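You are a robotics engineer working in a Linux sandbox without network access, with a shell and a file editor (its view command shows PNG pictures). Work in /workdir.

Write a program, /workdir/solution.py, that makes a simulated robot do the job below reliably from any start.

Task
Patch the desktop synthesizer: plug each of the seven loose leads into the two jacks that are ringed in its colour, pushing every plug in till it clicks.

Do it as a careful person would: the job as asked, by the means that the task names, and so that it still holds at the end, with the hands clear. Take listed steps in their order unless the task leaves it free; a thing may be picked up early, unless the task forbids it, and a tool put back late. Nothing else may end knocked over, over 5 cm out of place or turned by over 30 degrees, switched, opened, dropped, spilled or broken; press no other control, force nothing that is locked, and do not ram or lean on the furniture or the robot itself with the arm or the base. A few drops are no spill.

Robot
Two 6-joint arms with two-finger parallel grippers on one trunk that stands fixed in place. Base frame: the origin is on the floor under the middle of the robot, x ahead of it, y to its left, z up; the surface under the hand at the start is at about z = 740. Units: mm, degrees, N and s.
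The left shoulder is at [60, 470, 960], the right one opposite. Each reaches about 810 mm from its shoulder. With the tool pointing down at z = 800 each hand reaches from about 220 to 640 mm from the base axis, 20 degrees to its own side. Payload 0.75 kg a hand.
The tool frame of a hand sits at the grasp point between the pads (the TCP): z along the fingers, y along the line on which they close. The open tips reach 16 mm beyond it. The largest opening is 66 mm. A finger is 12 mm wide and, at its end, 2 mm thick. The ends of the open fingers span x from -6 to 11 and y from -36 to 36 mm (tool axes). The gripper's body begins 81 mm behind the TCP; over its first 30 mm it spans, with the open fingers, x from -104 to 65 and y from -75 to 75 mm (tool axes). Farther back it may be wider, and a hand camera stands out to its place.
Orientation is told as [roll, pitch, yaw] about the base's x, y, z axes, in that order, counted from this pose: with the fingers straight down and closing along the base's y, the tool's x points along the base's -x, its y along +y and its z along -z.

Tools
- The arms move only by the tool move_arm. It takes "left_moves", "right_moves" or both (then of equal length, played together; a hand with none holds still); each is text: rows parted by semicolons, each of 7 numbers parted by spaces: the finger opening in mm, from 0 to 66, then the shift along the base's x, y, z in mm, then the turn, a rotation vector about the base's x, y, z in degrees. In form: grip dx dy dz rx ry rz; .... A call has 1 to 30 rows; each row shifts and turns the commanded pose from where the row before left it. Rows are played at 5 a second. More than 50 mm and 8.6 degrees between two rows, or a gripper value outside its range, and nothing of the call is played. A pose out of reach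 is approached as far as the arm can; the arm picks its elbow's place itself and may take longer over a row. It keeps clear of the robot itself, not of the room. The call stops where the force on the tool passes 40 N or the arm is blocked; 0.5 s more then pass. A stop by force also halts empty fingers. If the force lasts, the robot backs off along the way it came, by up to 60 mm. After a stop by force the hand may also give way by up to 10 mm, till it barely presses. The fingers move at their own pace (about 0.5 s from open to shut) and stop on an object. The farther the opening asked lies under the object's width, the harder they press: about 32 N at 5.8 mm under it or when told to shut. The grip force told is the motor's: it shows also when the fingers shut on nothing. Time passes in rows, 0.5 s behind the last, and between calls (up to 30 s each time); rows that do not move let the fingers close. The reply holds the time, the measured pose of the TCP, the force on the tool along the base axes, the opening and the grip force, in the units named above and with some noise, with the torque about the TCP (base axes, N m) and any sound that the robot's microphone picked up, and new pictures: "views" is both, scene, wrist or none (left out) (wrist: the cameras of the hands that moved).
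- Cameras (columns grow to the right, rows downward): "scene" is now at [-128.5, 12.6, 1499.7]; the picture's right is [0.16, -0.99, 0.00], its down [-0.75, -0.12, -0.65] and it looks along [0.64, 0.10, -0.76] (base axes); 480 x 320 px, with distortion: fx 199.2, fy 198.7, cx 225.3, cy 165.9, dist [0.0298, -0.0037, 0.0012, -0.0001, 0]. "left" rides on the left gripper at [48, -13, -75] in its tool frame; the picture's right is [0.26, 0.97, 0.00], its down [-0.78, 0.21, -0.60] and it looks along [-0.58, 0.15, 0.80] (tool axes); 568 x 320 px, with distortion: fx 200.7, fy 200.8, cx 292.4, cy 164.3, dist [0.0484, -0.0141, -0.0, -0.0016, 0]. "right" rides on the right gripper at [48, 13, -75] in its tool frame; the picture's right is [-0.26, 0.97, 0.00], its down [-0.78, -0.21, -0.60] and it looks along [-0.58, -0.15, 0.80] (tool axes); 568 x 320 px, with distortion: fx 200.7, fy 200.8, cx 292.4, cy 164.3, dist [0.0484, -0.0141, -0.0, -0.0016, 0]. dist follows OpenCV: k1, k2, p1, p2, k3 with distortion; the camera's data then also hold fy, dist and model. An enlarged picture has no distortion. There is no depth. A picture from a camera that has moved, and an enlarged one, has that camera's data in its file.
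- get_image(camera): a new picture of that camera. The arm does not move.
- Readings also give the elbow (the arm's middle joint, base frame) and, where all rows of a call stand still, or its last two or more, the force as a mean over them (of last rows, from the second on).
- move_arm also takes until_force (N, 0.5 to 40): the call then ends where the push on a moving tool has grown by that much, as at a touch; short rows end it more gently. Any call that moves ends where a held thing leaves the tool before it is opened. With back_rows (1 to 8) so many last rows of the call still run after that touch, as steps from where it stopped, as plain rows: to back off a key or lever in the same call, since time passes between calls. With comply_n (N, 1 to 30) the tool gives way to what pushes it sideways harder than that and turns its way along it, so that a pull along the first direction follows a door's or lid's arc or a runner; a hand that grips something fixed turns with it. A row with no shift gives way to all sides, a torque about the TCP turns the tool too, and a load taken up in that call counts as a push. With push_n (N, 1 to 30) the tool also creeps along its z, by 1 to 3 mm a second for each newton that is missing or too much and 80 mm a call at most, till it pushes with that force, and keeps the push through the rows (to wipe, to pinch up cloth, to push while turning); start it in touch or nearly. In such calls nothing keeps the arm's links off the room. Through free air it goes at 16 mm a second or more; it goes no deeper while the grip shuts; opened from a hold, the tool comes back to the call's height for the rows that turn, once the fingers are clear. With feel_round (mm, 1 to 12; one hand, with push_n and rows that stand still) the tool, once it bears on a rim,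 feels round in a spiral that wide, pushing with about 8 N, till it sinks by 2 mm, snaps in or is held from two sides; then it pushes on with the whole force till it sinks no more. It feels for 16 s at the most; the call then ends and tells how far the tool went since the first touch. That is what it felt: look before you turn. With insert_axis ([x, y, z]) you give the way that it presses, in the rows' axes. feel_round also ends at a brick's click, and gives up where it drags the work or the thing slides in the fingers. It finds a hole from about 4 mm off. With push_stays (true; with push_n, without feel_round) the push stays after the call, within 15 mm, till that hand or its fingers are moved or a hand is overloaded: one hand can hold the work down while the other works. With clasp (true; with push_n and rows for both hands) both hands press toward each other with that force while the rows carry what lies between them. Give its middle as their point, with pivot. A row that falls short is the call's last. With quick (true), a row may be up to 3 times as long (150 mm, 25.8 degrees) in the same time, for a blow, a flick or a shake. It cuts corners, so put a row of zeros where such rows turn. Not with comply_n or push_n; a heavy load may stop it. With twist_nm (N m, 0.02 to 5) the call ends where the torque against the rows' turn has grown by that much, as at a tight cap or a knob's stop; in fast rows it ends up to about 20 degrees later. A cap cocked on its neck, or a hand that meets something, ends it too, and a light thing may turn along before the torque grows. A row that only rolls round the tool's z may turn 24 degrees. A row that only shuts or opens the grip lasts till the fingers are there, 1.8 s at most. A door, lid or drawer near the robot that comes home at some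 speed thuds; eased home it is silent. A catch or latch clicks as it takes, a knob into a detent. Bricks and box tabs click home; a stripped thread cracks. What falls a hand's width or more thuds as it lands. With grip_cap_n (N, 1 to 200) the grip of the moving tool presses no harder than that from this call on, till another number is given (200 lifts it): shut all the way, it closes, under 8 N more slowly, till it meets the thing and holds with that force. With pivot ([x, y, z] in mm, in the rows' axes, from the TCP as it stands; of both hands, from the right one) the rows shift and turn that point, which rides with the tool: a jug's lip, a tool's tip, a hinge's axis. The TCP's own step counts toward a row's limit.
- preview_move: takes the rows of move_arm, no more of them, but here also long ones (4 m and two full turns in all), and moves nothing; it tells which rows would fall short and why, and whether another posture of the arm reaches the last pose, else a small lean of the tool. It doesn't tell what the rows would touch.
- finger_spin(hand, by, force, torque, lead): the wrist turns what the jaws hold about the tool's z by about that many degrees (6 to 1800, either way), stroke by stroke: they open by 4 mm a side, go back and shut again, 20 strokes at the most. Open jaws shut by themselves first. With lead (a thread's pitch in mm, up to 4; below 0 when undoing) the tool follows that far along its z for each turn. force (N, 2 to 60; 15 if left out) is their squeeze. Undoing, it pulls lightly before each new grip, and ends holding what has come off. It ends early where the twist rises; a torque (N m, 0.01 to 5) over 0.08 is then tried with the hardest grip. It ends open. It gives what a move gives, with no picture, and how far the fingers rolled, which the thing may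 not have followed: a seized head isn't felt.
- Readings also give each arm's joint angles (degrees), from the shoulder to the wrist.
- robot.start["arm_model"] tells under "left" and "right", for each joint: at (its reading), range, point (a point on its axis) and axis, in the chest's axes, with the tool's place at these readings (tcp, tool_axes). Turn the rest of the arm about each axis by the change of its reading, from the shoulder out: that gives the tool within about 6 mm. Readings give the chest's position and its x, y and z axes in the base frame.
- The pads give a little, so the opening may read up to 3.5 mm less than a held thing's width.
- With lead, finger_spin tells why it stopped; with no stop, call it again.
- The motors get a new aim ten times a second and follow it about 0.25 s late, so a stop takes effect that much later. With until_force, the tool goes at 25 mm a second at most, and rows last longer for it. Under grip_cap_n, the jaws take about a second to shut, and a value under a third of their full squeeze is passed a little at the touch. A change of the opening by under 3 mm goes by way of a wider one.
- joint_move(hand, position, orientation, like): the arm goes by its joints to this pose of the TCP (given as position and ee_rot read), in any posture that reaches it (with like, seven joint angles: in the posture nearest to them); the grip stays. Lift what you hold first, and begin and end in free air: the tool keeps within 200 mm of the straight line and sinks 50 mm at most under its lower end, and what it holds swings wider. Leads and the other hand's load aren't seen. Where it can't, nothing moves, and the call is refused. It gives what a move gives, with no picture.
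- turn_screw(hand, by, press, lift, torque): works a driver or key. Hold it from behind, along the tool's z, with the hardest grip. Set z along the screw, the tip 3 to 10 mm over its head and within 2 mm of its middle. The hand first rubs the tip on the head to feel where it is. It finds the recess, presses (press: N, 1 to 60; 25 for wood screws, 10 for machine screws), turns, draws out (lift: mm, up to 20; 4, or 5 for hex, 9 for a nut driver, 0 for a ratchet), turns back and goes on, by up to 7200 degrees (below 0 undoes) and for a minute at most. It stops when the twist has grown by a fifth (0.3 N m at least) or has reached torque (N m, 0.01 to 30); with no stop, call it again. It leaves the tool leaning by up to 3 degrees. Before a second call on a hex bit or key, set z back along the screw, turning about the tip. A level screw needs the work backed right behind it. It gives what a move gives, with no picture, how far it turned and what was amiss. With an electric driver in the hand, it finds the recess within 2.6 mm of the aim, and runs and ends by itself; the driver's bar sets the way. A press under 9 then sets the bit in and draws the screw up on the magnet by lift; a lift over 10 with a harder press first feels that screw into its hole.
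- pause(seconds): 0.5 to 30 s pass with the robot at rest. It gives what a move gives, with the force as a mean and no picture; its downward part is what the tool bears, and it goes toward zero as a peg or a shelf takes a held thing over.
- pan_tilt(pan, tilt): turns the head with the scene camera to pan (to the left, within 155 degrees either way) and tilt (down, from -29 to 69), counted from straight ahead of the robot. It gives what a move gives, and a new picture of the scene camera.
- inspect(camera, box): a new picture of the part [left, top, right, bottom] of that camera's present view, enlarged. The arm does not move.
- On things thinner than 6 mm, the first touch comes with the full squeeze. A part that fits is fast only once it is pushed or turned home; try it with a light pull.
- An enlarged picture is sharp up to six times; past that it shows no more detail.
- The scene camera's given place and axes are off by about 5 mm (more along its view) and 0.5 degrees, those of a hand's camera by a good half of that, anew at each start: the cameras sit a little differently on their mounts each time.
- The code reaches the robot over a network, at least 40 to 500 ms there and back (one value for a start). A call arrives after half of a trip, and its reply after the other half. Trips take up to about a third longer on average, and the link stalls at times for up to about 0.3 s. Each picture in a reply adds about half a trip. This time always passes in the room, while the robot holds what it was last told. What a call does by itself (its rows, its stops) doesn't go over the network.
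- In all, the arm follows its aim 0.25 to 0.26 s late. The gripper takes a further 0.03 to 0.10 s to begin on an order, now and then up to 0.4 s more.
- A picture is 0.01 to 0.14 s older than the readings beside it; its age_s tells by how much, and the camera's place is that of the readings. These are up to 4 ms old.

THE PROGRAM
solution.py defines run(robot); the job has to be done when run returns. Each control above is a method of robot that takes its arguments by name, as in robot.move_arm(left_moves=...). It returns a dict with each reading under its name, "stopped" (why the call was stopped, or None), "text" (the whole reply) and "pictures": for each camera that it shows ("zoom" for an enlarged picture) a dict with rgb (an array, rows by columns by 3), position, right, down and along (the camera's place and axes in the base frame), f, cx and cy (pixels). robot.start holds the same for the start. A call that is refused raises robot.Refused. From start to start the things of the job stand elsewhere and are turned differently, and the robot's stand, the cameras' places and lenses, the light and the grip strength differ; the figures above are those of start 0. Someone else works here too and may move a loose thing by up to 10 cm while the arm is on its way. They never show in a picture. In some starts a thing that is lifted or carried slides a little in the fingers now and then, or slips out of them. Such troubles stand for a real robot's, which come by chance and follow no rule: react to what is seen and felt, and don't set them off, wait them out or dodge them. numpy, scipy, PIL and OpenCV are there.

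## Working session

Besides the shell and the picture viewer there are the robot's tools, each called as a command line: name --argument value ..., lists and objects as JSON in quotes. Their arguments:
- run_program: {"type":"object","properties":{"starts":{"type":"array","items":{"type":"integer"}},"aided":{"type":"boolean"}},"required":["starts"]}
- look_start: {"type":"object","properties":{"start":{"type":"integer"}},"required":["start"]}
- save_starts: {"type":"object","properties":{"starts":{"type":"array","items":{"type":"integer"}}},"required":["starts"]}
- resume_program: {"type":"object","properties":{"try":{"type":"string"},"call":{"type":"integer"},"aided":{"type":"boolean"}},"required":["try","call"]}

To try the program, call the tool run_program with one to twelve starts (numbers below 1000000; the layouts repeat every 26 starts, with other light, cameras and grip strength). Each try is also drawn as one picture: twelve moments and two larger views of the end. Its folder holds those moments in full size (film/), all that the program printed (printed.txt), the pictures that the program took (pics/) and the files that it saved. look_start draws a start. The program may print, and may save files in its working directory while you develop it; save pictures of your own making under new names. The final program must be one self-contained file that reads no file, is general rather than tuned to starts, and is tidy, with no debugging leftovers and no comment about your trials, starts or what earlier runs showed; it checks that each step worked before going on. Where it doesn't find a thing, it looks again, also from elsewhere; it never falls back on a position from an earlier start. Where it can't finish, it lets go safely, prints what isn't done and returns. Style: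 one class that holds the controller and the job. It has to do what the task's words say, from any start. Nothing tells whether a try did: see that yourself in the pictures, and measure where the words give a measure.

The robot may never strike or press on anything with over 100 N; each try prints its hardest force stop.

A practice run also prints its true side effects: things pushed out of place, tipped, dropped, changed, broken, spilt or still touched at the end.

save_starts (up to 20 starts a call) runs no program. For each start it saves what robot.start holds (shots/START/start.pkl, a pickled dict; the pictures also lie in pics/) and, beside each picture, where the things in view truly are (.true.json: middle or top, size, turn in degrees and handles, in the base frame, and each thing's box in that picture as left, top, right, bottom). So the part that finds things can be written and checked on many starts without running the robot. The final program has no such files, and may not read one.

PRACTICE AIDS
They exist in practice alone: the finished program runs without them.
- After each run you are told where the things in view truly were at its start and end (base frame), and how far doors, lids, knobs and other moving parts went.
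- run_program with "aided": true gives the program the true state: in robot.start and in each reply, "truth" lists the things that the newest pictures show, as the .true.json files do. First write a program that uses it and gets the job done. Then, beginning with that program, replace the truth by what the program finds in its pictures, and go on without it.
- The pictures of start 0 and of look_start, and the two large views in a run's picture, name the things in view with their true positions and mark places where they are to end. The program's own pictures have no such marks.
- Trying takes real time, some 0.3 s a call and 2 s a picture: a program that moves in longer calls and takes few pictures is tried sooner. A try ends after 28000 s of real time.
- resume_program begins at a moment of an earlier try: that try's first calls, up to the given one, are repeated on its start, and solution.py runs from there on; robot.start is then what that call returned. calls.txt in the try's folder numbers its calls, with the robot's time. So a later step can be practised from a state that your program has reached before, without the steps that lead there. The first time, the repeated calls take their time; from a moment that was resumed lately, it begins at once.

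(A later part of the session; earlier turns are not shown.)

```bash
cd /workdir; wc -l src/*.py; cat src/d_job.py
```

```text
  143 src/a_math.py
  139 src/b_kin.py
  313 src/c_see.py
  591 src/d_job.py
   48 src/z_dev.py
 1234 total


class Patcher:
    """Drives the two arms and plugs the leads into the synthesizer."""

    def __init__(self, robot):
        self.robot = robot
        self.state, self.poses = {}, {}
        self.take(robot.start)
        self.scene, self.lens = None, robot.start['pictures']
        self.aim = dict(self.poses)
        self.side = {hand: np.zeros(6) for hand in HANDS}
        self.gap = dict.fromkeys(HANDS, 66.)
        self.eye, self.cast = {}, {}
        self.sightings = {hand: np.c_[0.02 * np.eye(3), np.zeros(3)] for hand in HANDS}
        for hand in HANDS:
            if hand not in self.lens: continue  #D
            picture, (p, R) = self.lens[hand], self.poses[hand]
            self.eye[hand] = R.T @ camera_axes(picture), (picture['position'] - p) @ R
        self.panel, self.rings, self.palette, self.edge = None, {}, {}, WORKSPACE[0, 0]
        self.seated, self.last_seen, self.ground = set(), {}, None
        self.socket, self.hole = None, None
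        self.random, self.setbacks = np.random.default_rng(0), 0
        self.busy, self.held, self.facets = None, None, None

    # Moving.

    def take(self, reply):
        self.state.update(reply)
        for hand in HANDS:
            if hand + '_position' in reply:
                R = Rotation.from_euler('xyz', reply[hand + '_ee_rot'], degrees=True).as_matrix()
                self.poses[hand] = np.array(reply[hand + '_position'], float), R @ TOOL_DOWN
        return reply

    def call(self, tool, **arguments):
        return self.take(getattr(self.robot, tool)(**arguments))

    def joints(self, hand):
        return inverse(hand, *self.poses[hand])

    def neutral(self, hand):
        """The command under which the hand stays where it is without pushing."""
        q = self.joints(hand)
        return forward(hand, q + sag(q))

    def command(self, hand, poses, gap=None, touch=False):
        """Plays commanded poses as rows; a stop is a trouble unless a touch is expected."""
        self.gap[hand] = self.gap[hand] if gap is None else gap
        rows = []
        for p, R in poses:
            shift, spin = p - self.aim[hand][0], rotvec(R @ self.aim[hand][1].T)
            count = int(max(norm(shift) / 49.9, norm(spin) / 8.55)) + 1
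            rows += [' '.join(f'{value:.4f}' for value in (self.gap[hand], *shift / count, *spin / count))] * count
            self.aim[hand] = p, R
        for k in range(0, len(rows), 30):
            reply = self.call('move_arm', **{hand + '_moves': '; '.join(rows[k:k + 30])})
            if reply['stopped']:
                self.aim[hand] = self.neutral(hand)
                say('   STOP', reply['stopped'][:90])  #D
                if touch:
                    break
                raise Trouble(reply['stopped'])
        return reply

    def follow(self, hand, path, gap=None, speed=45., still=0, trim=0., touch=False):
        """Follows a joint path, making up for the joints' sag and friction."""
        poses, last = [], path[0]
        for q in paced(hand, path, speed):
            moving = abs(q - last) > 0.03
            self.side[hand], last = np.where(moving, np.sign(q - last), self.side[hand]), np.where(moving, q, last)
            poses.append(forward(hand, q + sag(q) + self.side[hand] * FRICTION + trim))
        reply = self.command(hand, poses + poses[-1:] * still, gap, touch)
        say('    miss', self.poses[hand][0] - forward(hand, path[-1])[0], self.joints(hand))  #D
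        return reply

    def trim(self, hand):
        """By how much more than foreseen the joints trail their command; true while the hand is free."""
        q = self.joints(hand)
        return np.clip(wrap(inverse(hand, *self.aim[hand]) - q - sag(q) - self.side[hand] * FRICTION), -TRIM, TRIM)

    def line(self, hand, p, R=None, **options):
        """Moves the tool straight to a pose."""
        start, axes = self.poses[hand]
        t = np.linspace(0, 1, 25)[:, None]
        spin = np.zeros(3) if R is None else rotvec(R @ axes.T)
        path = inverse(hand, start + (p - start) * t, rotmat(spin * t) @ axes)
        return self.follow(hand, np.unwrap(path, period=360, axis=0), **options)

    def press(self, hand, p, R, force, trim, rows=5):
        """Eases the tool to a pose while a force builds up at the held plug's tip."""
        q = inverse(hand, p, R)
        places, axes = forward(hand, q + np.vstack([np.zeros(6), 0.01 * np.eye(6)]))
        tips = places + axes @ (self.held[1] + TIP * self.held[0][:, 0])
        torques = np.degrees(tips[1:] - tips[0]) / 10 @ force
        self.side[hand] = np.where(abs(torques) > STIFFNESS * np.radians(FRICTION) / 2, np.sign(torques), self.side[hand])
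        goal = q + sag(q) + self.side[hand] * FRICTION + trim + np.degrees(torques / STIFFNESS)
        path = np.linspace(inverse(hand, *self.aim[hand]), goal, rows + 1)[1:]
        return self.command(hand, zip(*forward(hand, path)))

    def carry(self, hand, stations, wrist, **options):
        """Takes the held plug's middle through stations while the wrist turns; each station has its share of that turn."""
        (p, R), now = self.poses[hand], self.joints(hand)[3:]
        knots = np.array([[*p + R @ self.held[1], 0]] + [[*point, share] for point, share in stations])
        dense = np.vstack([np.linspace(a, b, 20) for a, b in zip(knots, knots[1:])])
        self.follow(hand, steer(hand, self.held[1], dense[:, :3], now + (wrist - now) * dense[:, 3:]), **options)

    def swing(self, hand, p, R):
        """Goes by the joints to a pose in free air."""
        q = inverse(hand, p, R)
        try:
            reply = self.call('joint_move', hand=hand, position=p.tolist(), like=np.insert(q * JOINT_SIGNS[hand], 2, 0).tolist(),
                              orientation=Rotation.from_matrix(R @ TOOL_DOWN).as_euler('xyz', degrees=True).tolist())
        except self.robot.Refused:
            now, t = self.joints(hand), np.linspace(0, 1, 40)[:, None]
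            start = self.poses[hand][0]
            say('REFUSED')  #D
            return self.follow(hand, steer(hand, np.zeros(3), start + (p - start) * t, now[3:] + (q - now)[3:] * t))
        self.aim[hand] = self.neutral(hand) if reply['stopped'] else (p, R)
        if reply['stopped']:
            raise Trouble(reply['stopped'])

    def park(self, hand):
        self.swing(hand, np.array([360., SHOULDER[hand][1], 1040.]), tool_axes(0., 10., 0.))

    def grip(self, hand, gap):
        self.command(hand, [self.neutral(hand)] * 2, gap)

    def withdraw(self):
        """The hand at work lets go, backs out along its fingers, rises and parks."""
        hand, self.held = self.busy, None
        if hand:
            if self.gap[hand] < 17:
                self.grip(hand, 17.)
            (p, R), wrist = self.poses[hand], self.joints(hand)[3:]
            if p[2] < 890:
                back = p + unit(UP - R[:, 2]) * 60
                path = np.vstack([np.linspace(p, back, 10), np.linspace(back, [*back[:2], 980.], 10)])
                self.follow(hand, steer(hand, np.zeros(3), path, np.tile(wrist, (20, 1))), speed=35.)
            self.park(hand)
        self.busy = None

    # Seeing.

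    def zoom(self, hand, points):
        """An enlarged picture of these points from a hand's camera."""
        (p, R), (axes, eye) = self.poses[hand], self.eye[hand]
        lens = self.lens[hand]
        size, uv = np.array(lens['rgb'].shape[1::-1]), pixels(lens, ((points - p) @ R - eye) @ axes)
        half = size * np.clip((np.ptp(uv, axis=0) / size).max(), 0.2, 0.98) / 2
        centre = np.clip((uv.min(0) + uv.max(0)) / 2, half, size - half)
        box = np.r_[centre - half, centre + half].astype(int).tolist()
        picture = dict(self.call('inspect', camera=hand, box=box)['pictures']['zoom'])
        R = camera_axes(picture) @ axes.T
        self.poses[hand] = picture['position'] - R @ eye, R
        return picture

    def mount(self, hand):
        """How far the hand's camera sits from its given place, in tool axes."""
        return np.linalg.solve(self.sightings[hand][:, :3], self.sightings[hand][:, 3])

    def sight_fingers(self, hand, picture):
        """Learns about the camera's mount from where the open fingertips show."""
        p, R = self.poses[hand]
        for finger in finger_points(self.gap[hand]):
            ray = sight_finger(picture, p + finger[:12] @ R.T)
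            if ray is not None:
                across = np.eye(3) - np.outer(ray @ R, ray @ R)
                self.sightings[hand] += np.c_[across, across @ (finger[2] - (picture['position'] - p) @ R)]

    def placed(self, hand, picture):
        return {**picture, 'position': picture['position'] + self.poses[hand][1] @ self.mount(hand)}

    def fingers(self, hand, sections):
        """Corners of the fingers' outer sections, the finger on the camera's side first."""
        p, R = self.poses[hand]
        points = finger_points(self.state[hand + '_finger_gap'])[:, :4 * sections]
        return p + points[::-1 if self.eye[hand][1][1] > 0 else 1] @ R.T

    def colours(self, hand):
        return {name: colour * self.cast[hand] for name, colour in self.palette.items()}

    def survey(self, low, high):
        """Enlarged pictures from the head that cover a part of the table."""
        uv = project(self.scene, np.array([[x, y, TABLE] for x in (low[0], high[0]) for y in (low[1], high[1])]))
        size, tile = np.array(self.scene['rgb'].shape[1::-1]), np.array([96, 64])
        first, last = np.clip(uv.min(0), 0, size - tile), np.clip(uv.max(0) - tile, 0, size - tile)
        counts = np.ceil(np.maximum(last - first, 0) / (tile - 3)).astype(int) + 1
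        corners = itertools.product(*(np.linspace(a, b, n) if n > 1 else [(a + b) / 2] for a, b, n in zip(first, last, counts)))
        return [self.scene] + [self.robot.inspect(camera='scene', box=np.r_[corner, corner + tile].astype(int).tolist())
                               ['pictures']['zoom'] for corner in corners]

    def jack(self, index, panel=None):
        axes, origin = panel or self.panel
        return origin + JACKS[index] @ axes.T

    def front_zone(self):
        return np.maximum(self.panel[1][:2] - [260, 310], WORKSPACE[0]), self.panel[1][:2] + [50, 310]

    def read_panel(self):
        """Finds the synthesizer and the colours of its rings; tells whether each colour has two."""
        self.panel, score = find_grid([self.scene])
        pictures = self.survey(*self.front_zone())
        self.panel, score = find_grid(pictures)
        colours = np.median(plan_view(pictures, self.jack(slice(None))[:, None] + circle(8.5, 24)), 1)
        hues, saturations, values = hsv(colours / colours[colours.min(1).argmax()])
        self.rings = {jack: 'white' if saturations[jack] < 0.25 else min(HUES, key=lambda name: abs(wrap(hues[jack] - HUES[name])))
                      for jack in range(len(JACKS)) if values[jack] > 0.4}
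        self.palette = {name: colours[self.jacks_of(name)].mean(0) for name in set(self.rings.values())}
        x, y = self.panel[1][:2]
        self.palette['table'] = np.median(plan_view(pictures, plan_grid((x - 125, y - 300), (x - 75, y + 300), 4., TABLE)), (0, 1))
        for hand in HANDS:
            self.cast[hand] = table_colour(self.lens[hand]['rgb'], self.palette['table']) / self.palette['table']
        self.read_ground(pictures)
        self.edge = self.ground[0][np.argmax(cv2.blur(self.ground[1], (1, 9)).mean(1) > 0.6), 0, 0]
        say('panel', self.panel[1], bearing(self.panel[0][:, 0]), score, 'edge', self.edge, self.rings)  #D
        return all(len(self.jacks_of(name)) == 2 for name in [*HUES, 'white'])

    def read_ground(self, pictures):
        """Maps where the table in front of the synthesizer is bare."""
        P = plan_grid(*self.front_zone(), 2., TABLE)
        view = plan_view(pictures, P)
        wood = table_colour(view, self.palette['table'])
        likeness = np.degrees(np.arccos(np.clip(unit(view) @ unit(wood), -1, 1)))
        self.ground = P, (ramp(likeness, 6, 4) * ramp(norm(view) / norm(wood), 0.55, 0.7)).astype(np.float32)

    def jacks_of(self, name):
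        return [jack for jack, ring in self.rings.items() if ring == name]

    def open_jacks(self, name):
        return [jack for jack in self.jacks_of(name) if jack not in self.seated]

    def loose_plugs(self, pictures, low, high, names):
        """For each lead, its plugs that lie on this part of the table."""
        P = plan_grid(low, high, 1., TABLE + PLUG_RADIUS)
        view, found = plan_view(pictures, P), {}
        for name in names:
            candidates = find_plugs(lead_map(view, self.palette, name), P)
            say('  seen', name, [(round(s, 2), m.round(), round(yaw)) for s, m, yaw in candidates])  #D
            found[name] = [Plug(middle, yaw) for score, middle, yaw in candidates if score > 0.5][:len(self.open_jacks(name))]
        return found

    def find_lead(self, name):
        """The lead's loose plugs: looked for where they were last seen, then on the whole table."""
        zones = [self.front_zone(), WORKSPACE]
        pictures = self.survey(*zones[0])
        self.read_ground(pictures)
        draw_plan(pictures, *zones[0])  #D
        if name in self.last_seen:
            around = np.clip(self.last_seen.pop(name)[:2] + [[-95, -150], [95, 150]], *WORKSPACE)
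            zones[0] = around
        for k, zone in enumerate(zones):
            if k or not np.array_equal(zone, self.front_zone()):
                pictures = pictures + self.survey(*zone)[1:]
            plugs = self.loose_plugs(pictures, *zone, [name])[name]
            if len(plugs) == len(self.open_jacks(name)):
                break
        return plugs

    def spot_plug(self, hand, name, plug, reach):
        """The lying plug as the hand's camera sees it, within reach of where it is expected."""
        p, R = self.poses[hand]
        picture = self.zoom(hand, np.vstack([plug.middle + circle(reach + 32, 8), p + finger_points(self.gap[hand] + 28)[:, 2] @ R.T]))
        note('spot', picture=picture, hand=hand, name=name, plug=tuple(plug), reach=reach, pose=(p, R), gap=self.gap[hand], mount=self.mount(hand), palette=self.colours(hand))  #D
        self.sight_fingers(hand, picture)
        picture = self.placed(hand, picture)
        self.cast[hand] = table_colour(picture['rgb'], self.colours(hand)['table']) / self.palette['table']
        maps = lead_map(picture['rgb'], self.colours(hand), name)
        if reach > 10:
            P = plan_grid(plug.middle - reach - 45, plug.middle + reach + 45, 1., plug.middle[2])
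            found = [Plug(middle, yaw) for _, middle, yaw in find_plugs(sample(maps, project(picture, P)), P)
                     if norm(middle - plug.middle) < reach and abs(wrap(yaw - plug.yaw)) < 30]
            if not found:
                draw(picture, plug.middle, lying(plug.yaw))  #D
                raise Trouble('the plug is not where it was seen')
< truncated lines 283-336 >
...o be tall."""
        boxes = [(*self.panel, (-49, -155, -PANEL_HEIGHT), (79, 155, 0)), (*self.panel, (52, -140, 0), (72, 140, 20)),
                 (np.eye(3), 0, (-500, -900, 0), (STAND_FRONT, 900, STAND_TOP))]
        boxes += [(*self.panel, JACKS[jack] - [5.5, 5.5, 0], JACKS[jack] + [5.5, 5.5, FRONT - TAIL]) for jack in self.seated]
        if plug and abs(plug.middle[1] - self.panel[1][1]) > 170:
            near = max(plug.middle[0] + 55, self.panel[1][0] + 20)
            boxes.append((np.eye(3), 0, (near, plug.middle[1] - 250, 0), (1200, plug.middle[1] + 250, TABLE + 190)))
        return boxes

    def grasp_costs(self, hand, middles, yaws, boxes, grasps):
        """Costs of having the fingers round lying plugs (rows) with each grasp (columns)."""
        lean, skew = abs(grasps[:, 2:].T)
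        return pose_cost(hand, *grasp_pose(middles[:, None], yaws[:, None], grasps), 24., boxes) + lean * (12 + skew) / 720 + (skew / 36) ** 2

    def pick_costs(self, hand, plug, grasps):
        R = tool_axes(0., *grasps.T[:3])
        sight = (R @ unit(grip_point(R) - self.eye[hand][1])[..., None])[..., 0]
        costs = self.grasp_costs(hand, plug.middle[None], np.array([plug.yaw]), self.obstacles(plug), grasps)[0]
        return costs + ramp(np.degrees(np.arccos(-sight[:, 2])), 25, 60) ** 2 * 3 + self.whim(len(grasps))

    def whim(self, count):
        """Chance costs that grow with the setbacks, so that a failed step is tried another way."""
        return self.random.uniform(0, 0.5 * self.setbacks, count)

    def jack_costs(self, hand, held, jack):
        """Costs of seating a plug in this jack, for each azimuth of the fingers on the panel."""
        p, R = tool_pose(held, self.jack(jack) + UP * FRONT, self.panel[0] @ standing(AZIMUTHS))
        q = inverse(hand, p, R)
        lever = np.cross(R[:, :, 2], UP)[:, None] @ (turn(2, q[:, 0]) @ turn(1, q[:, 1] + q[:, 2]))[:, :, 2:]
        return pose_cost(hand, p, R, 14., self.obstacles()) + 2 * lever.ravel() ** 2

    def plan_plugging(self, name, plugs):
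        """The best way to plug in one of these plugs from where it lies: cost, hand, plug, grasp, jack."""
        best = (np.inf,)
        for hand, jack in itertools.product(HANDS, self.open_jacks(name)):
            seating = {tilt: self.jack_costs(hand, holding(tilt, 180.), jack).min() for tilt in set(PLUGGING[:, 0])}
            for plug in plugs:
                slack = [norm((other.middle - self.jack(jack))[:2]) for other in plugs if other is not plug]
                for grasp, picking in zip(PLUGGING, self.pick_costs(hand, plug, PLUGGING)):
                    if picking < 3 and max(slack, default=0) < SLACK:
                        cost = seating[grasp[0]] + picking + 0.5 * (JACKS[jack, 0] > 0) + abs(grasp[0] - 40) / 30
                        best = min(best, (cost, hand, plug, grasp, jack), key=lambda plan: plan[0])
        return best

    def spot_costs(self, name, middles, yaws):
        """Costs of laying a plug at these places, to be plugged in from there."""
        P, bare = self.ground
        footprint = middles[:, None] + patch(np.arange(-24, 31, 6), np.arange(-15, 16, 5)) @ np.swapaxes(turn(2, yaws), 1, 2)
        clutter = 1 - sample(bare, (footprint - P[0, 0])[..., 1::-1] / 2).mean(1)
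        distance = norm(middles[:, None, :2] - self.jack(self.jacks_of(name))[:, :2]).min(1)
        costs = 4 * clutter + (np.maximum(distance - 120, 0) / 50) ** 2 + (np.maximum(self.edge + 45 - middles[:, 0], 0) / 20) ** 2
        grasps = PLUGGING[(PLUGGING[:, 0] == 40) & ((PLUGGING[:, 2] == 0) | (PLUGGING[:, 3] == 0))]
        costs += np.min([self.grasp_costs(hand, middles, yaws, self.obstacles()[:3], grasps).min(1) for hand in HANDS], 0)
        return costs + self.whim(len(costs))

    def plan_laying(self, name, plugs):
        """The best way to lay the lead before the synthesizer: cost, hand, plug, grasp, place, and where its mate is to land."""
        axes, origin = self.panel
        u, v, turns = np.array(list(itertools.product(np.arange(-75., -150, -12), np.arange(-300., 301, 30), (-90, 90)))).T
        middles = origin + np.c_[u, v, np.full(len(u), PLUG_RADIUS - PANEL_HEIGHT)] @ axes.T
        yaws, landings = turns + bearing(axes[:, 0]), [None] * len(u)
        if len(self.open_jacks(name)) == 2:
            costs, span = self.spot_costs(name, middles, yaws), (v[:, None] - v) * np.sign(turns)[:, None]
            pairs = np.where((turns == -turns[:, None]) & (span >= 300) & (span <= 330),
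                             costs + (330 - span) / 200 + ((u[:, None] - u) / 40) ** 2, np.inf)
            costs, landings = costs + pairs.min(1), middles[pairs.argmin(1)]
        else:  # the cable turns the plug to point away from its seated mate
            away = (middles - self.jack([jack for jack in self.jacks_of(name) if jack in self.seated][0]))[:, :2]
            swing = wrap(bearing(away) - yaws)
            costs = self.spot_costs(name, middles, yaws + swing) + (np.maximum(norm(away) - 185, 0) / 20) ** 2 + (swing / 60) ** 2
            yaws = yaws + swing / 2
        chosen, best = np.argsort(costs)[:50], (np.inf,)
        for hand in HANDS:
            picking = np.array([self.pick_costs(hand, plug, MOVING) for plug in plugs])
            if np.isfinite(picking).any():
                laying = self.grasp_costs(hand, middles[chosen], yaws[chosen], self.obstacles()[:3], MOVING)
                totals = picking[:, None] + laying + costs[chosen, None]
                i, j, k = np.unravel_index(totals.argmin(), totals.shape)
                plan = totals[i, j, k], hand, plugs[i], MOVING[k], Plug(middles[chosen[j]], yaws[chosen[j]]), landings[chosen[j]]
                best = min(best, plan, key=lambda plan: plan[0])
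        return best

    # The job.

    def pick(self, hand, name, plug, grasp):
        """Takes a lying plug, coming down along the camera's line of sight. Gives the table's height as the arm reads it."""
        self.busy = hand
        held = holding(*grasp[:2])
        seen = plug  #D
        wide = 0.45 * abs(grasp[3])
        for distance, gap, reach in ((65, 44., 36.), (20, 26 + wide, 6.), (-1.5, 19 + wide, None)):
            p, R = grasp_pose(plug.middle, plug.yaw, grasp)
            sight = R @ unit(grip_point(R) - self.eye[hand][1] - self.mount(hand))
            if distance > 50:
                high = np.r_[(p - sight * 110)[:2], 1000.]
                self.swing(hand, *forward(hand, steer(hand, np.zeros(3), high, inverse(hand, p - sight * 110, R)[3:])))
            self.line(hand, p - sight * distance, R, gap=gap, speed=45. if distance > 50 else 15. if reach else 9., touch=not reach)
            if reach:
                plug = self.spot_plug(hand, name, plug, reach)
        say('   offset', plug.middle - seen.middle, 'touch', self.poses[hand][0] - p, self.state[hand + '_ft_force'])  #D
        p, R = self.neutral(hand)
        if self.command(hand, [(p - UP, R)] * 3, 0., touch=True)['stopped']:
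            self.grip(hand, 0.)
        say('   gap', self.state[hand + '_finger_gap'])  #D
        self.held, self.facets = held, None
        self.check_hold(hand)
        p, R = self.poses[hand]
        self.spot_held(hand, name, self.placed(hand, self.zoom(hand, p + (held[1] + patch((-20, 38), (-10, 10)) @ held[0].T) @ R.T)))
        return (p + R @ held[1])[2] - PLUG_RADIUS

    def check_hold(self, hand):
        if not 7.5 < self.state[hand + '_finger_gap'] < 13:
            self.held = None
            raise Trouble('the fingers do not hold the plug')

    def lay(self, hand, place, lean, landing, table):
        """Lays the held plug down; a loose mate is first lifted clear and let down at the landing."""
        p, R = self.poses[hand]
        start, goal = p + R @ self.held[1], np.r_[place.middle[:2], table + PLUG_RADIUS]
        p, R = tool_pose(self.held, goal, lying(place.yaw, lean))
        wrist = inverse(hand, p + UP * 40, R)[3:]
        if landing is None:
            level = max(start[2], goal[2]) + 75
            self.carry(hand, [(np.r_[start[:2], level], 0), (np.r_[goal[:2], level], 1)], wrist, speed=35.)
        else:
            top = TABLE + LEAD_HANG + 100
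            over = np.r_[(landing - heading(place.yaw) * 15)[:2], top]
            self.carry(hand, [(np.r_[start[:2], top], 0)], wrist)
            self.carry(hand, [(over, 1)], wrist, speed=30., still=3)
            self.check_hold(hand)
            peek('over')  #D
            self.carry(hand, [(over - UP * 105, 0), (goal + UP * 40, 0)], wrist, speed=25.)
        self.check_hold(hand)
        self.line(hand, p - UP, R, speed=15., touch=True)

    def tip(self, hand):
        """Where the held plug's tip is."""
        p, R = self.poses[hand]
        return p + R @ (self.held[1] + TIP * self.held[0][:, 0])

    def sight_jack(self, hand, jack, spread):
        """Renews the hand's own idea of the jack: its hole's place and its axes. Gives the picture."""
        self.socket, picture = self.spot_panel(hand, jack, self.socket, spread)
        offset = (self.jack(jack, self.socket) - self.tip(hand)) @ self.socket[0]
        self.hole = self.tip(hand) + self.panel[0] @ offset
        self.socket = self.socket[0], self.hole - self.socket[0] @ JACKS[jack]
        say('   tip', -offset, 'slant', np.degrees(np.arccos(-self.poses[hand][1] @ self.held[0][:, 0] @ self.socket[0][:, 2])))  #D
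        return picture

    def push(self, hand, trim):
        """Pushes the held plug down harder and harder for as long as its pin is in the hole. Tells whether it clicked."""
        p, R = self.poses[hand]
        for force in (7., 11., 15., 20., 26.):
            reply = self.press(hand, np.r_[p[:2], self.poses[hand][0][2] - 2.5], R, -force * UP, trim, rows=3)
            say('   push', force, (self.tip(hand) - self.hole) @ self.panel[0], self.state[hand + '_ft_force'])  #D
            if 'snap' in str(reply.get('heard')):
                return True
            if force > 10 and self.tip(hand)[2] > self.hole[2] - 3.5:
                break
        return False

    def plug_in(self, hand, name, jack):
        """Stands the held plug over the jack, glides its tip into the hole and pushes it in till it clicks."""
        def hover(height):
            return tool_pose(self.held, self.hole + aside + height * glide - TIP * axes[:, 0], axes)

        def depth():
            return self.hole[2] - self.tip(hand)[2]

        azimuth = AZIMUTHS[self.jack_costs(hand, self.held, jack).argmin()]
        self.socket, self.hole, aside = self.panel, self.jack(jack), np.zeros(3)
        axes = self.panel[0] @ standing(azimuth)
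        radial = bearing(self.hole - SHOULDER[hand])
        oblique = wrap(bearing(axes[:, 2] * -1) - radial)
        glide = UP - 0.9 * heading(radial + np.copysign(np.clip(abs(oblique), 25, 65), oblique))
        (p, R), (now, turned) = hover(45), self.poses[hand]
        start, goal = now + turned @ self.held[1], p + R @ self.held[1]
        lifted = start + (goal - start) * [0.15, 0.15, 1]
        self.carry(hand, [(start + UP * 30, 0), (lifted, 0.1), (goal, 1)], inverse(hand, p, R)[3:], speed=35.)
        self.check_hold(hand)
        self.sight_jack(hand, jack, (10., 2.5))
        axes = self.socket[0] @ standing(azimuth)
        say('   azimuth', azimuth, 'oblique', oblique, 'glide', glide)  #D
        for attempt in range(5):
            self.line(hand, *hover(14), speed=20.)
            self.line(hand, *hover(9))
            self.check_hold(hand)
            self.spot_held(hand, name, self.sight_jack(hand, jack, (2.5, 1.)))
            for height in (5, 2, -1.5):
                trim = self.trim(hand)
                self.line(hand, *hover(height), trim=trim)
            if self.push(hand, trim):
                self.seated.add(jack)
                return
            picture = self.sight_jack(hand, jack, (2.5, 1.))
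            if depth() < 3:
                sight = self.tip(hand) - picture['position']
                slide = sight * -depth() / -(sight @ self.socket[0][:, 2])
                self.held = self.held[0], self.held[1] + slide @ self.poses[hand][1]
                say('   MISS slide', slide @ unit(sight))  #D
            p, R = self.poses[hand]
            self.line(hand, p + UP * (depth() + 10), R, speed=8.)
        raise Trouble('the plug has not clicked in')

    def advance(self, name):
        """Does the next step for a lead: plugs in one end, or lays the lead where that can be done."""
        plugs = self.find_lead(name)
        if not plugs:
            raise Trouble('no loose plug is to be seen')
        cost, *steps = self.plan_plugging(name, plugs) if len(plugs) == len(self.open_jacks(name)) else (np.inf,)
        say(' plugging', cost, steps)  #D
        if np.isfinite(cost):
            hand, plug, grasp, jack = steps
            table = self.pick(hand, name, plug, grasp)
            try:
                self.plug_in(hand, name, jack)
            except Trouble:
                if self.held:
                    self.lay(hand, plug, grasp[2], None, table)
                raise
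        else:
            cost, *steps = self.plan_laying(name, plugs)
            say(' laying', cost, steps)  #D
            if not np.isfinite(cost):
                raise Trouble('no hand can take its plug')
            hand, plug, grasp, place, landing = steps
            self.lay(hand, place, grasp[2], landing, self.pick(hand, name, plug, grasp))
        self.withdraw()

    def order(self):
        """The leads in the order of work: what lies before the synthesizer, then from the front row to the back."""
        found = self.loose_plugs(self.survey(*WORKSPACE), *WORKSPACE, [*HUES, 'white'])
        self.last_seen = {name: np.mean([plug.middle for plug in plugs], 0) for name, plugs in found.items() if plugs}
        aside = {name: abs(self.last_seen.get(name, self.panel[1])[1] - self.panel[1][1]) > 150 for name in found}
        return sorted(found, key=lambda name: (aside[name], JACKS[self.jacks_of(name), 0].sum(), JACKS[self.jacks_of(name), 1].sum()))

    def run(self):
        for hand in HANDS:
            self.park(hand)
        self.scene = self.call('pan_tilt', pan=0, tilt=52)['pictures']['scene']
        if not restore(self):  #D
            self.read_panel()
            self.names = self.order()
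        for name in self.names[:LIMIT]:
            self.setbacks = 0
            for _ in range(8):
                if not self.open_jacks(name):
                    break
                keep(self, name)  #D
                try:
                    self.advance(name)
                except Trouble as trouble:
                    print(f'{name} lead: {trouble}')
                    self.setbacks += 1
                    self.withdraw()
        keep(self, 'end')  #D
        draw_plan(self.survey(*self.front_zone()), *self.front_zone())  #D


def run(robot):
    robot = Counted(robot)  #D
    Patcher(robot).run()
    finish()  #D
```

```bash
cd /workdir; sed -n 281,338p src/d_job.py; cat src/z_dev.py
```

```text
        if agreement < 0.35:
            raise Trouble('the plug does not show clearly')
        if reach <= 10:
            count, facets, exact = match_plug(picture, maps[..., 2], shown, lying(bearing(axes[:, 0])), middle, 12)
            say('   exact', (exact - middle) @ axes, 'pitch', -np.degrees(facets[2, 0]), 'count', round(count))  #D
            if count > 30:
                axes, middle = facets, exact
        return Plug(middle, bearing(axes[:, 0]))

    def spot_held(self, hand, name, picture):
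        """Measures where the plug sits between the fingers; an earlier measure stands unless the picture shows a slip."""
        p, R = self.poses[hand]
        axes, middle = R @ self.held[0], p + R @ self.held[1]
        maps, shown = lead_map(picture['rgb'], self.colours(hand), name), finger_mask(picture, self.fingers(hand, 3)[:1])
        note('held', picture=picture, hand=hand, name=name, pose=(p, R), held=self.held, facets=self.facets, gap=self.state[hand + '_finger_gap'], palettes=[self.colours(hand)])  #D
        pale, pitch, needed = maps[..., 2], 12, 25
        if self.facets is not None:
            pale, pitch = 0 * pale, 4
            needed = max(needed, 10 + gauge_plug(picture, pale, shown, R @ self.facets, middle, (0.4, 0.2, 0.2, 0.5, 0.5, 4))[0])
        _, rough, _ = fit_plug(picture, maps[..., 0], shown, axes, middle, (5, 2, 2, 5, 2))
        count, facets, middle = match_plug(picture, pale, shown, axes, rough, pitch)
        say('   held', ((middle - p) @ R - self.held[1]) @ self.held[0], 'pitch', -np.degrees(facets[:, 0] @ axes[:, 2]), 'count', round(count), 'needed', round(needed), 'angle', np.degrees(np.arccos(facets[:, 0] @ R[:, 2])), 'SLIP' * int(count > needed and self.facets is not None))  #D
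        if count > needed:
            up = unit(np.cross(facets[:, 0], axes[:, 1]))
            self.held = R.T @ np.c_[facets[:, 0], np.cross(up, facets[:, 0]), up], (middle - p) @ R
            self.facets = R.T @ facets
        if self.facets is not None:  #D
            draw_edges(picture, p + R @ self.held[1], R @ self.facets)  #D

    def spot_panel(self, hand, jack, panel, spread):
        """The panel's pose as the hand's camera sees it, and the picture, which also shows what is over the jack."""
        pivot = self.jack(jack, panel)
        picture = self.zoom(hand, np.vstack([pivot + circle(45 + 2.5 * spread[0], 8), pivot + UP * (62 + spread[0])]))
        picture = self.placed(hand, picture)
        note('panel', picture=picture, hand=hand, jack=jack, panel=panel, spread=spread, palette=self.colours(hand), seated=set(self.seated), rings=self.rings)  #D
        maps = ring_maps(picture['rgb'], self.colours(hand))
        spread = np.repeat(spread, 3)
        panel = seek_rings(picture, maps, self.rings, panel, pivot, spread)
        panel, count = fit_rings(picture, maps, self.rings, panel, pivot, spread)
        say('   panel', hand, self.jack(jack, panel) - pivot, rotvec(panel[0] @ self.panel[0].T), 'count', count)  #D
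        draw_rings(picture, panel)  #D
        if count < 40:
            raise Trouble('the rings do not show clearly')
        return panel, picture

    # Planning.

    def obstacles(self, plug=None):
        """Boxes to keep clear of; what stands farther out than a plug is taken to be tall."""
        boxes = [(*self.panel, (-49, -155, -PANEL_HEIGHT), (79, 155, 0)), (*self.panel, (52, -140, 0), (72, 140, 20)),
                 (np.eye(3), 0, (-500, -900, 0), (STAND_FRONT, 900, STAND_TOP))]
        boxes += [(*self.panel, JACKS[jack] - [5.5, 5.5, 0], JACKS[jack] + [5.5, 5.5, FRONT - TAIL]) for jack in self.seated]
        if plug and abs(plug.middle[1] - self.panel[1][1]) > 170:
            near = max(plug.middle[0] + 55, self.panel[1][0] + 20)
            boxes.append((np.eye(3), 0, (near, plug.middle[1] - 250, 0), (1200, plug.middle[1] + 250, TABLE + 190)))
        return boxes

    def grasp_costs(self, hand, middles, yaws, boxes, grasps):


import sys, pickle, base64, time
np.set_printoptions(precision=1, suppress=True, linewidth=220, legacy='1.25')
DEV = {'calls': 0, 'n': 0, 'ims': {}}
class Counted:
    def __init__(s, robot):
        s._r = robot; DEV['robot'] = s; DEV['out'] = sys.stdout; sys.stdout = open('out.txt', 'w', buffering=1); DEV['calls'] = BASE; DEV['time'] = 0; DEV['t0'] = time.time()
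    def __getattr__(s, k):
        v = getattr(s._r, k)
        if k in ('start', 'Refused'): return v
        def f(**a):
            DEV['calls'] += 1; r = v(**a); DEV['time'] = r.get('time', DEV['time'])
            if r.get('heard'): say('   heard', r['heard'], k)
            for p in (r.get('pictures') or {}).values(): p['call'] = DEV['calls']
            return r
        return f
def say(*a): print(f"{DEV['calls']:4d}", *[round(float(x), 2) if isinstance(x, (float, np.floating)) else x for x in a])
def note(kind, **k):
    for key in ('picture', 'side'):
        if key in k: k[key] = dict(k[key]); k[key]['rgb'] = cv2.imencode('.jpg', k[key]['rgb'], [cv2.IMWRITE_JPEG_QUALITY, 97, cv2.IMWRITE_JPEG_SAMPLING_FACTOR, cv2.IMWRITE_JPEG_SAMPLING_FACTOR_444])[1]
    pickle.dump((kind, DEV['calls'], k), open('notes.pkl', 'ab'))
def dots(picture, P, colour):
    im = DEV['ims'].setdefault(picture['call'], picture['rgb'][:, :, ::-1].copy())
    for old in list(DEV['ims'])[:-4]: del DEV['ims'][old]
    for u, v in project(picture, P):
        if abs(u) + abs(v) < 9000: cv2.circle(im, (int(u * 4), int(v * 4)), 4, colour, -1, cv2.LINE_AA, 2)
    cv2.imwrite(f"v{picture['call']:04d}.jpg", im)
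def draw(picture, middle, axes):
    dots(picture, np.vstack([plug_rim(picture['position'], middle[None], axes[None, :, 0], np.zeros(1), 0)[0][0], middle + TIP * axes[:, 0]]), (255, 255, 0))
def draw_edges(picture, middle, axes):
    dots(picture, middle + plug_edges((picture['position'] - middle) @ axes)[0][::2] @ axes.T, (255, 255, 0))
def draw_rings(picture, panel):
    dots(picture, (JACKS[:, None] + circle(RING, 8)).reshape(-1, 3) @ panel[0].T + panel[1], (255, 0, 255))
def draw_plan(pictures, low, high):
    cv2.imwrite(f"s{DEV['calls']:04d}.jpg", plan_view(pictures, plan_grid(low, high + 90 * np.array([1, 0]), 1., TABLE + 5))[::-1, ::-1, ::-1].astype(np.uint8))
def peek(tag):
    if PEEK: cv2.imwrite(f"p{DEV['calls'] + 1:04d}.jpg", DEV['robot'].inspect(camera='scene', box=[120, 20, 360, 180])['pictures']['zoom']['rgb'][:, :, ::-1]); say('  peek', tag)
KEYS = ('panel', 'rings', 'palette', 'edge', 'seated', 'last_seen', 'sightings', 'cast', 'names', 'eye', 'lens')
def keep(job, name):
    say(f"== {name} t={DEV['time']} real={time.time() - DEV['t0']:.0f} seated={sorted(job.seated)}")
    pickle.dump({**{k: getattr(job, k) for k in KEYS}, 'lens': {h: {**job.lens[h], 'rgb': np.zeros((320, 568, 0))} for h in HANDS}}, open(f"state{DEV['calls']:04d}.pkl", 'wb'))
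def restore(job):
    if RESUME: job.__dict__.update(pickle.loads(base64.b64decode(RESUME)))
    return bool(RESUME)
def finish():
    lines = open('out.txt').read().split('\n'); sys.stdout = DEV['out']
    print('\n'.join([l[:110] for l in lines if l and not l[:4].strip().isdigit()] + [l for l in lines if '== end' in l]))
```

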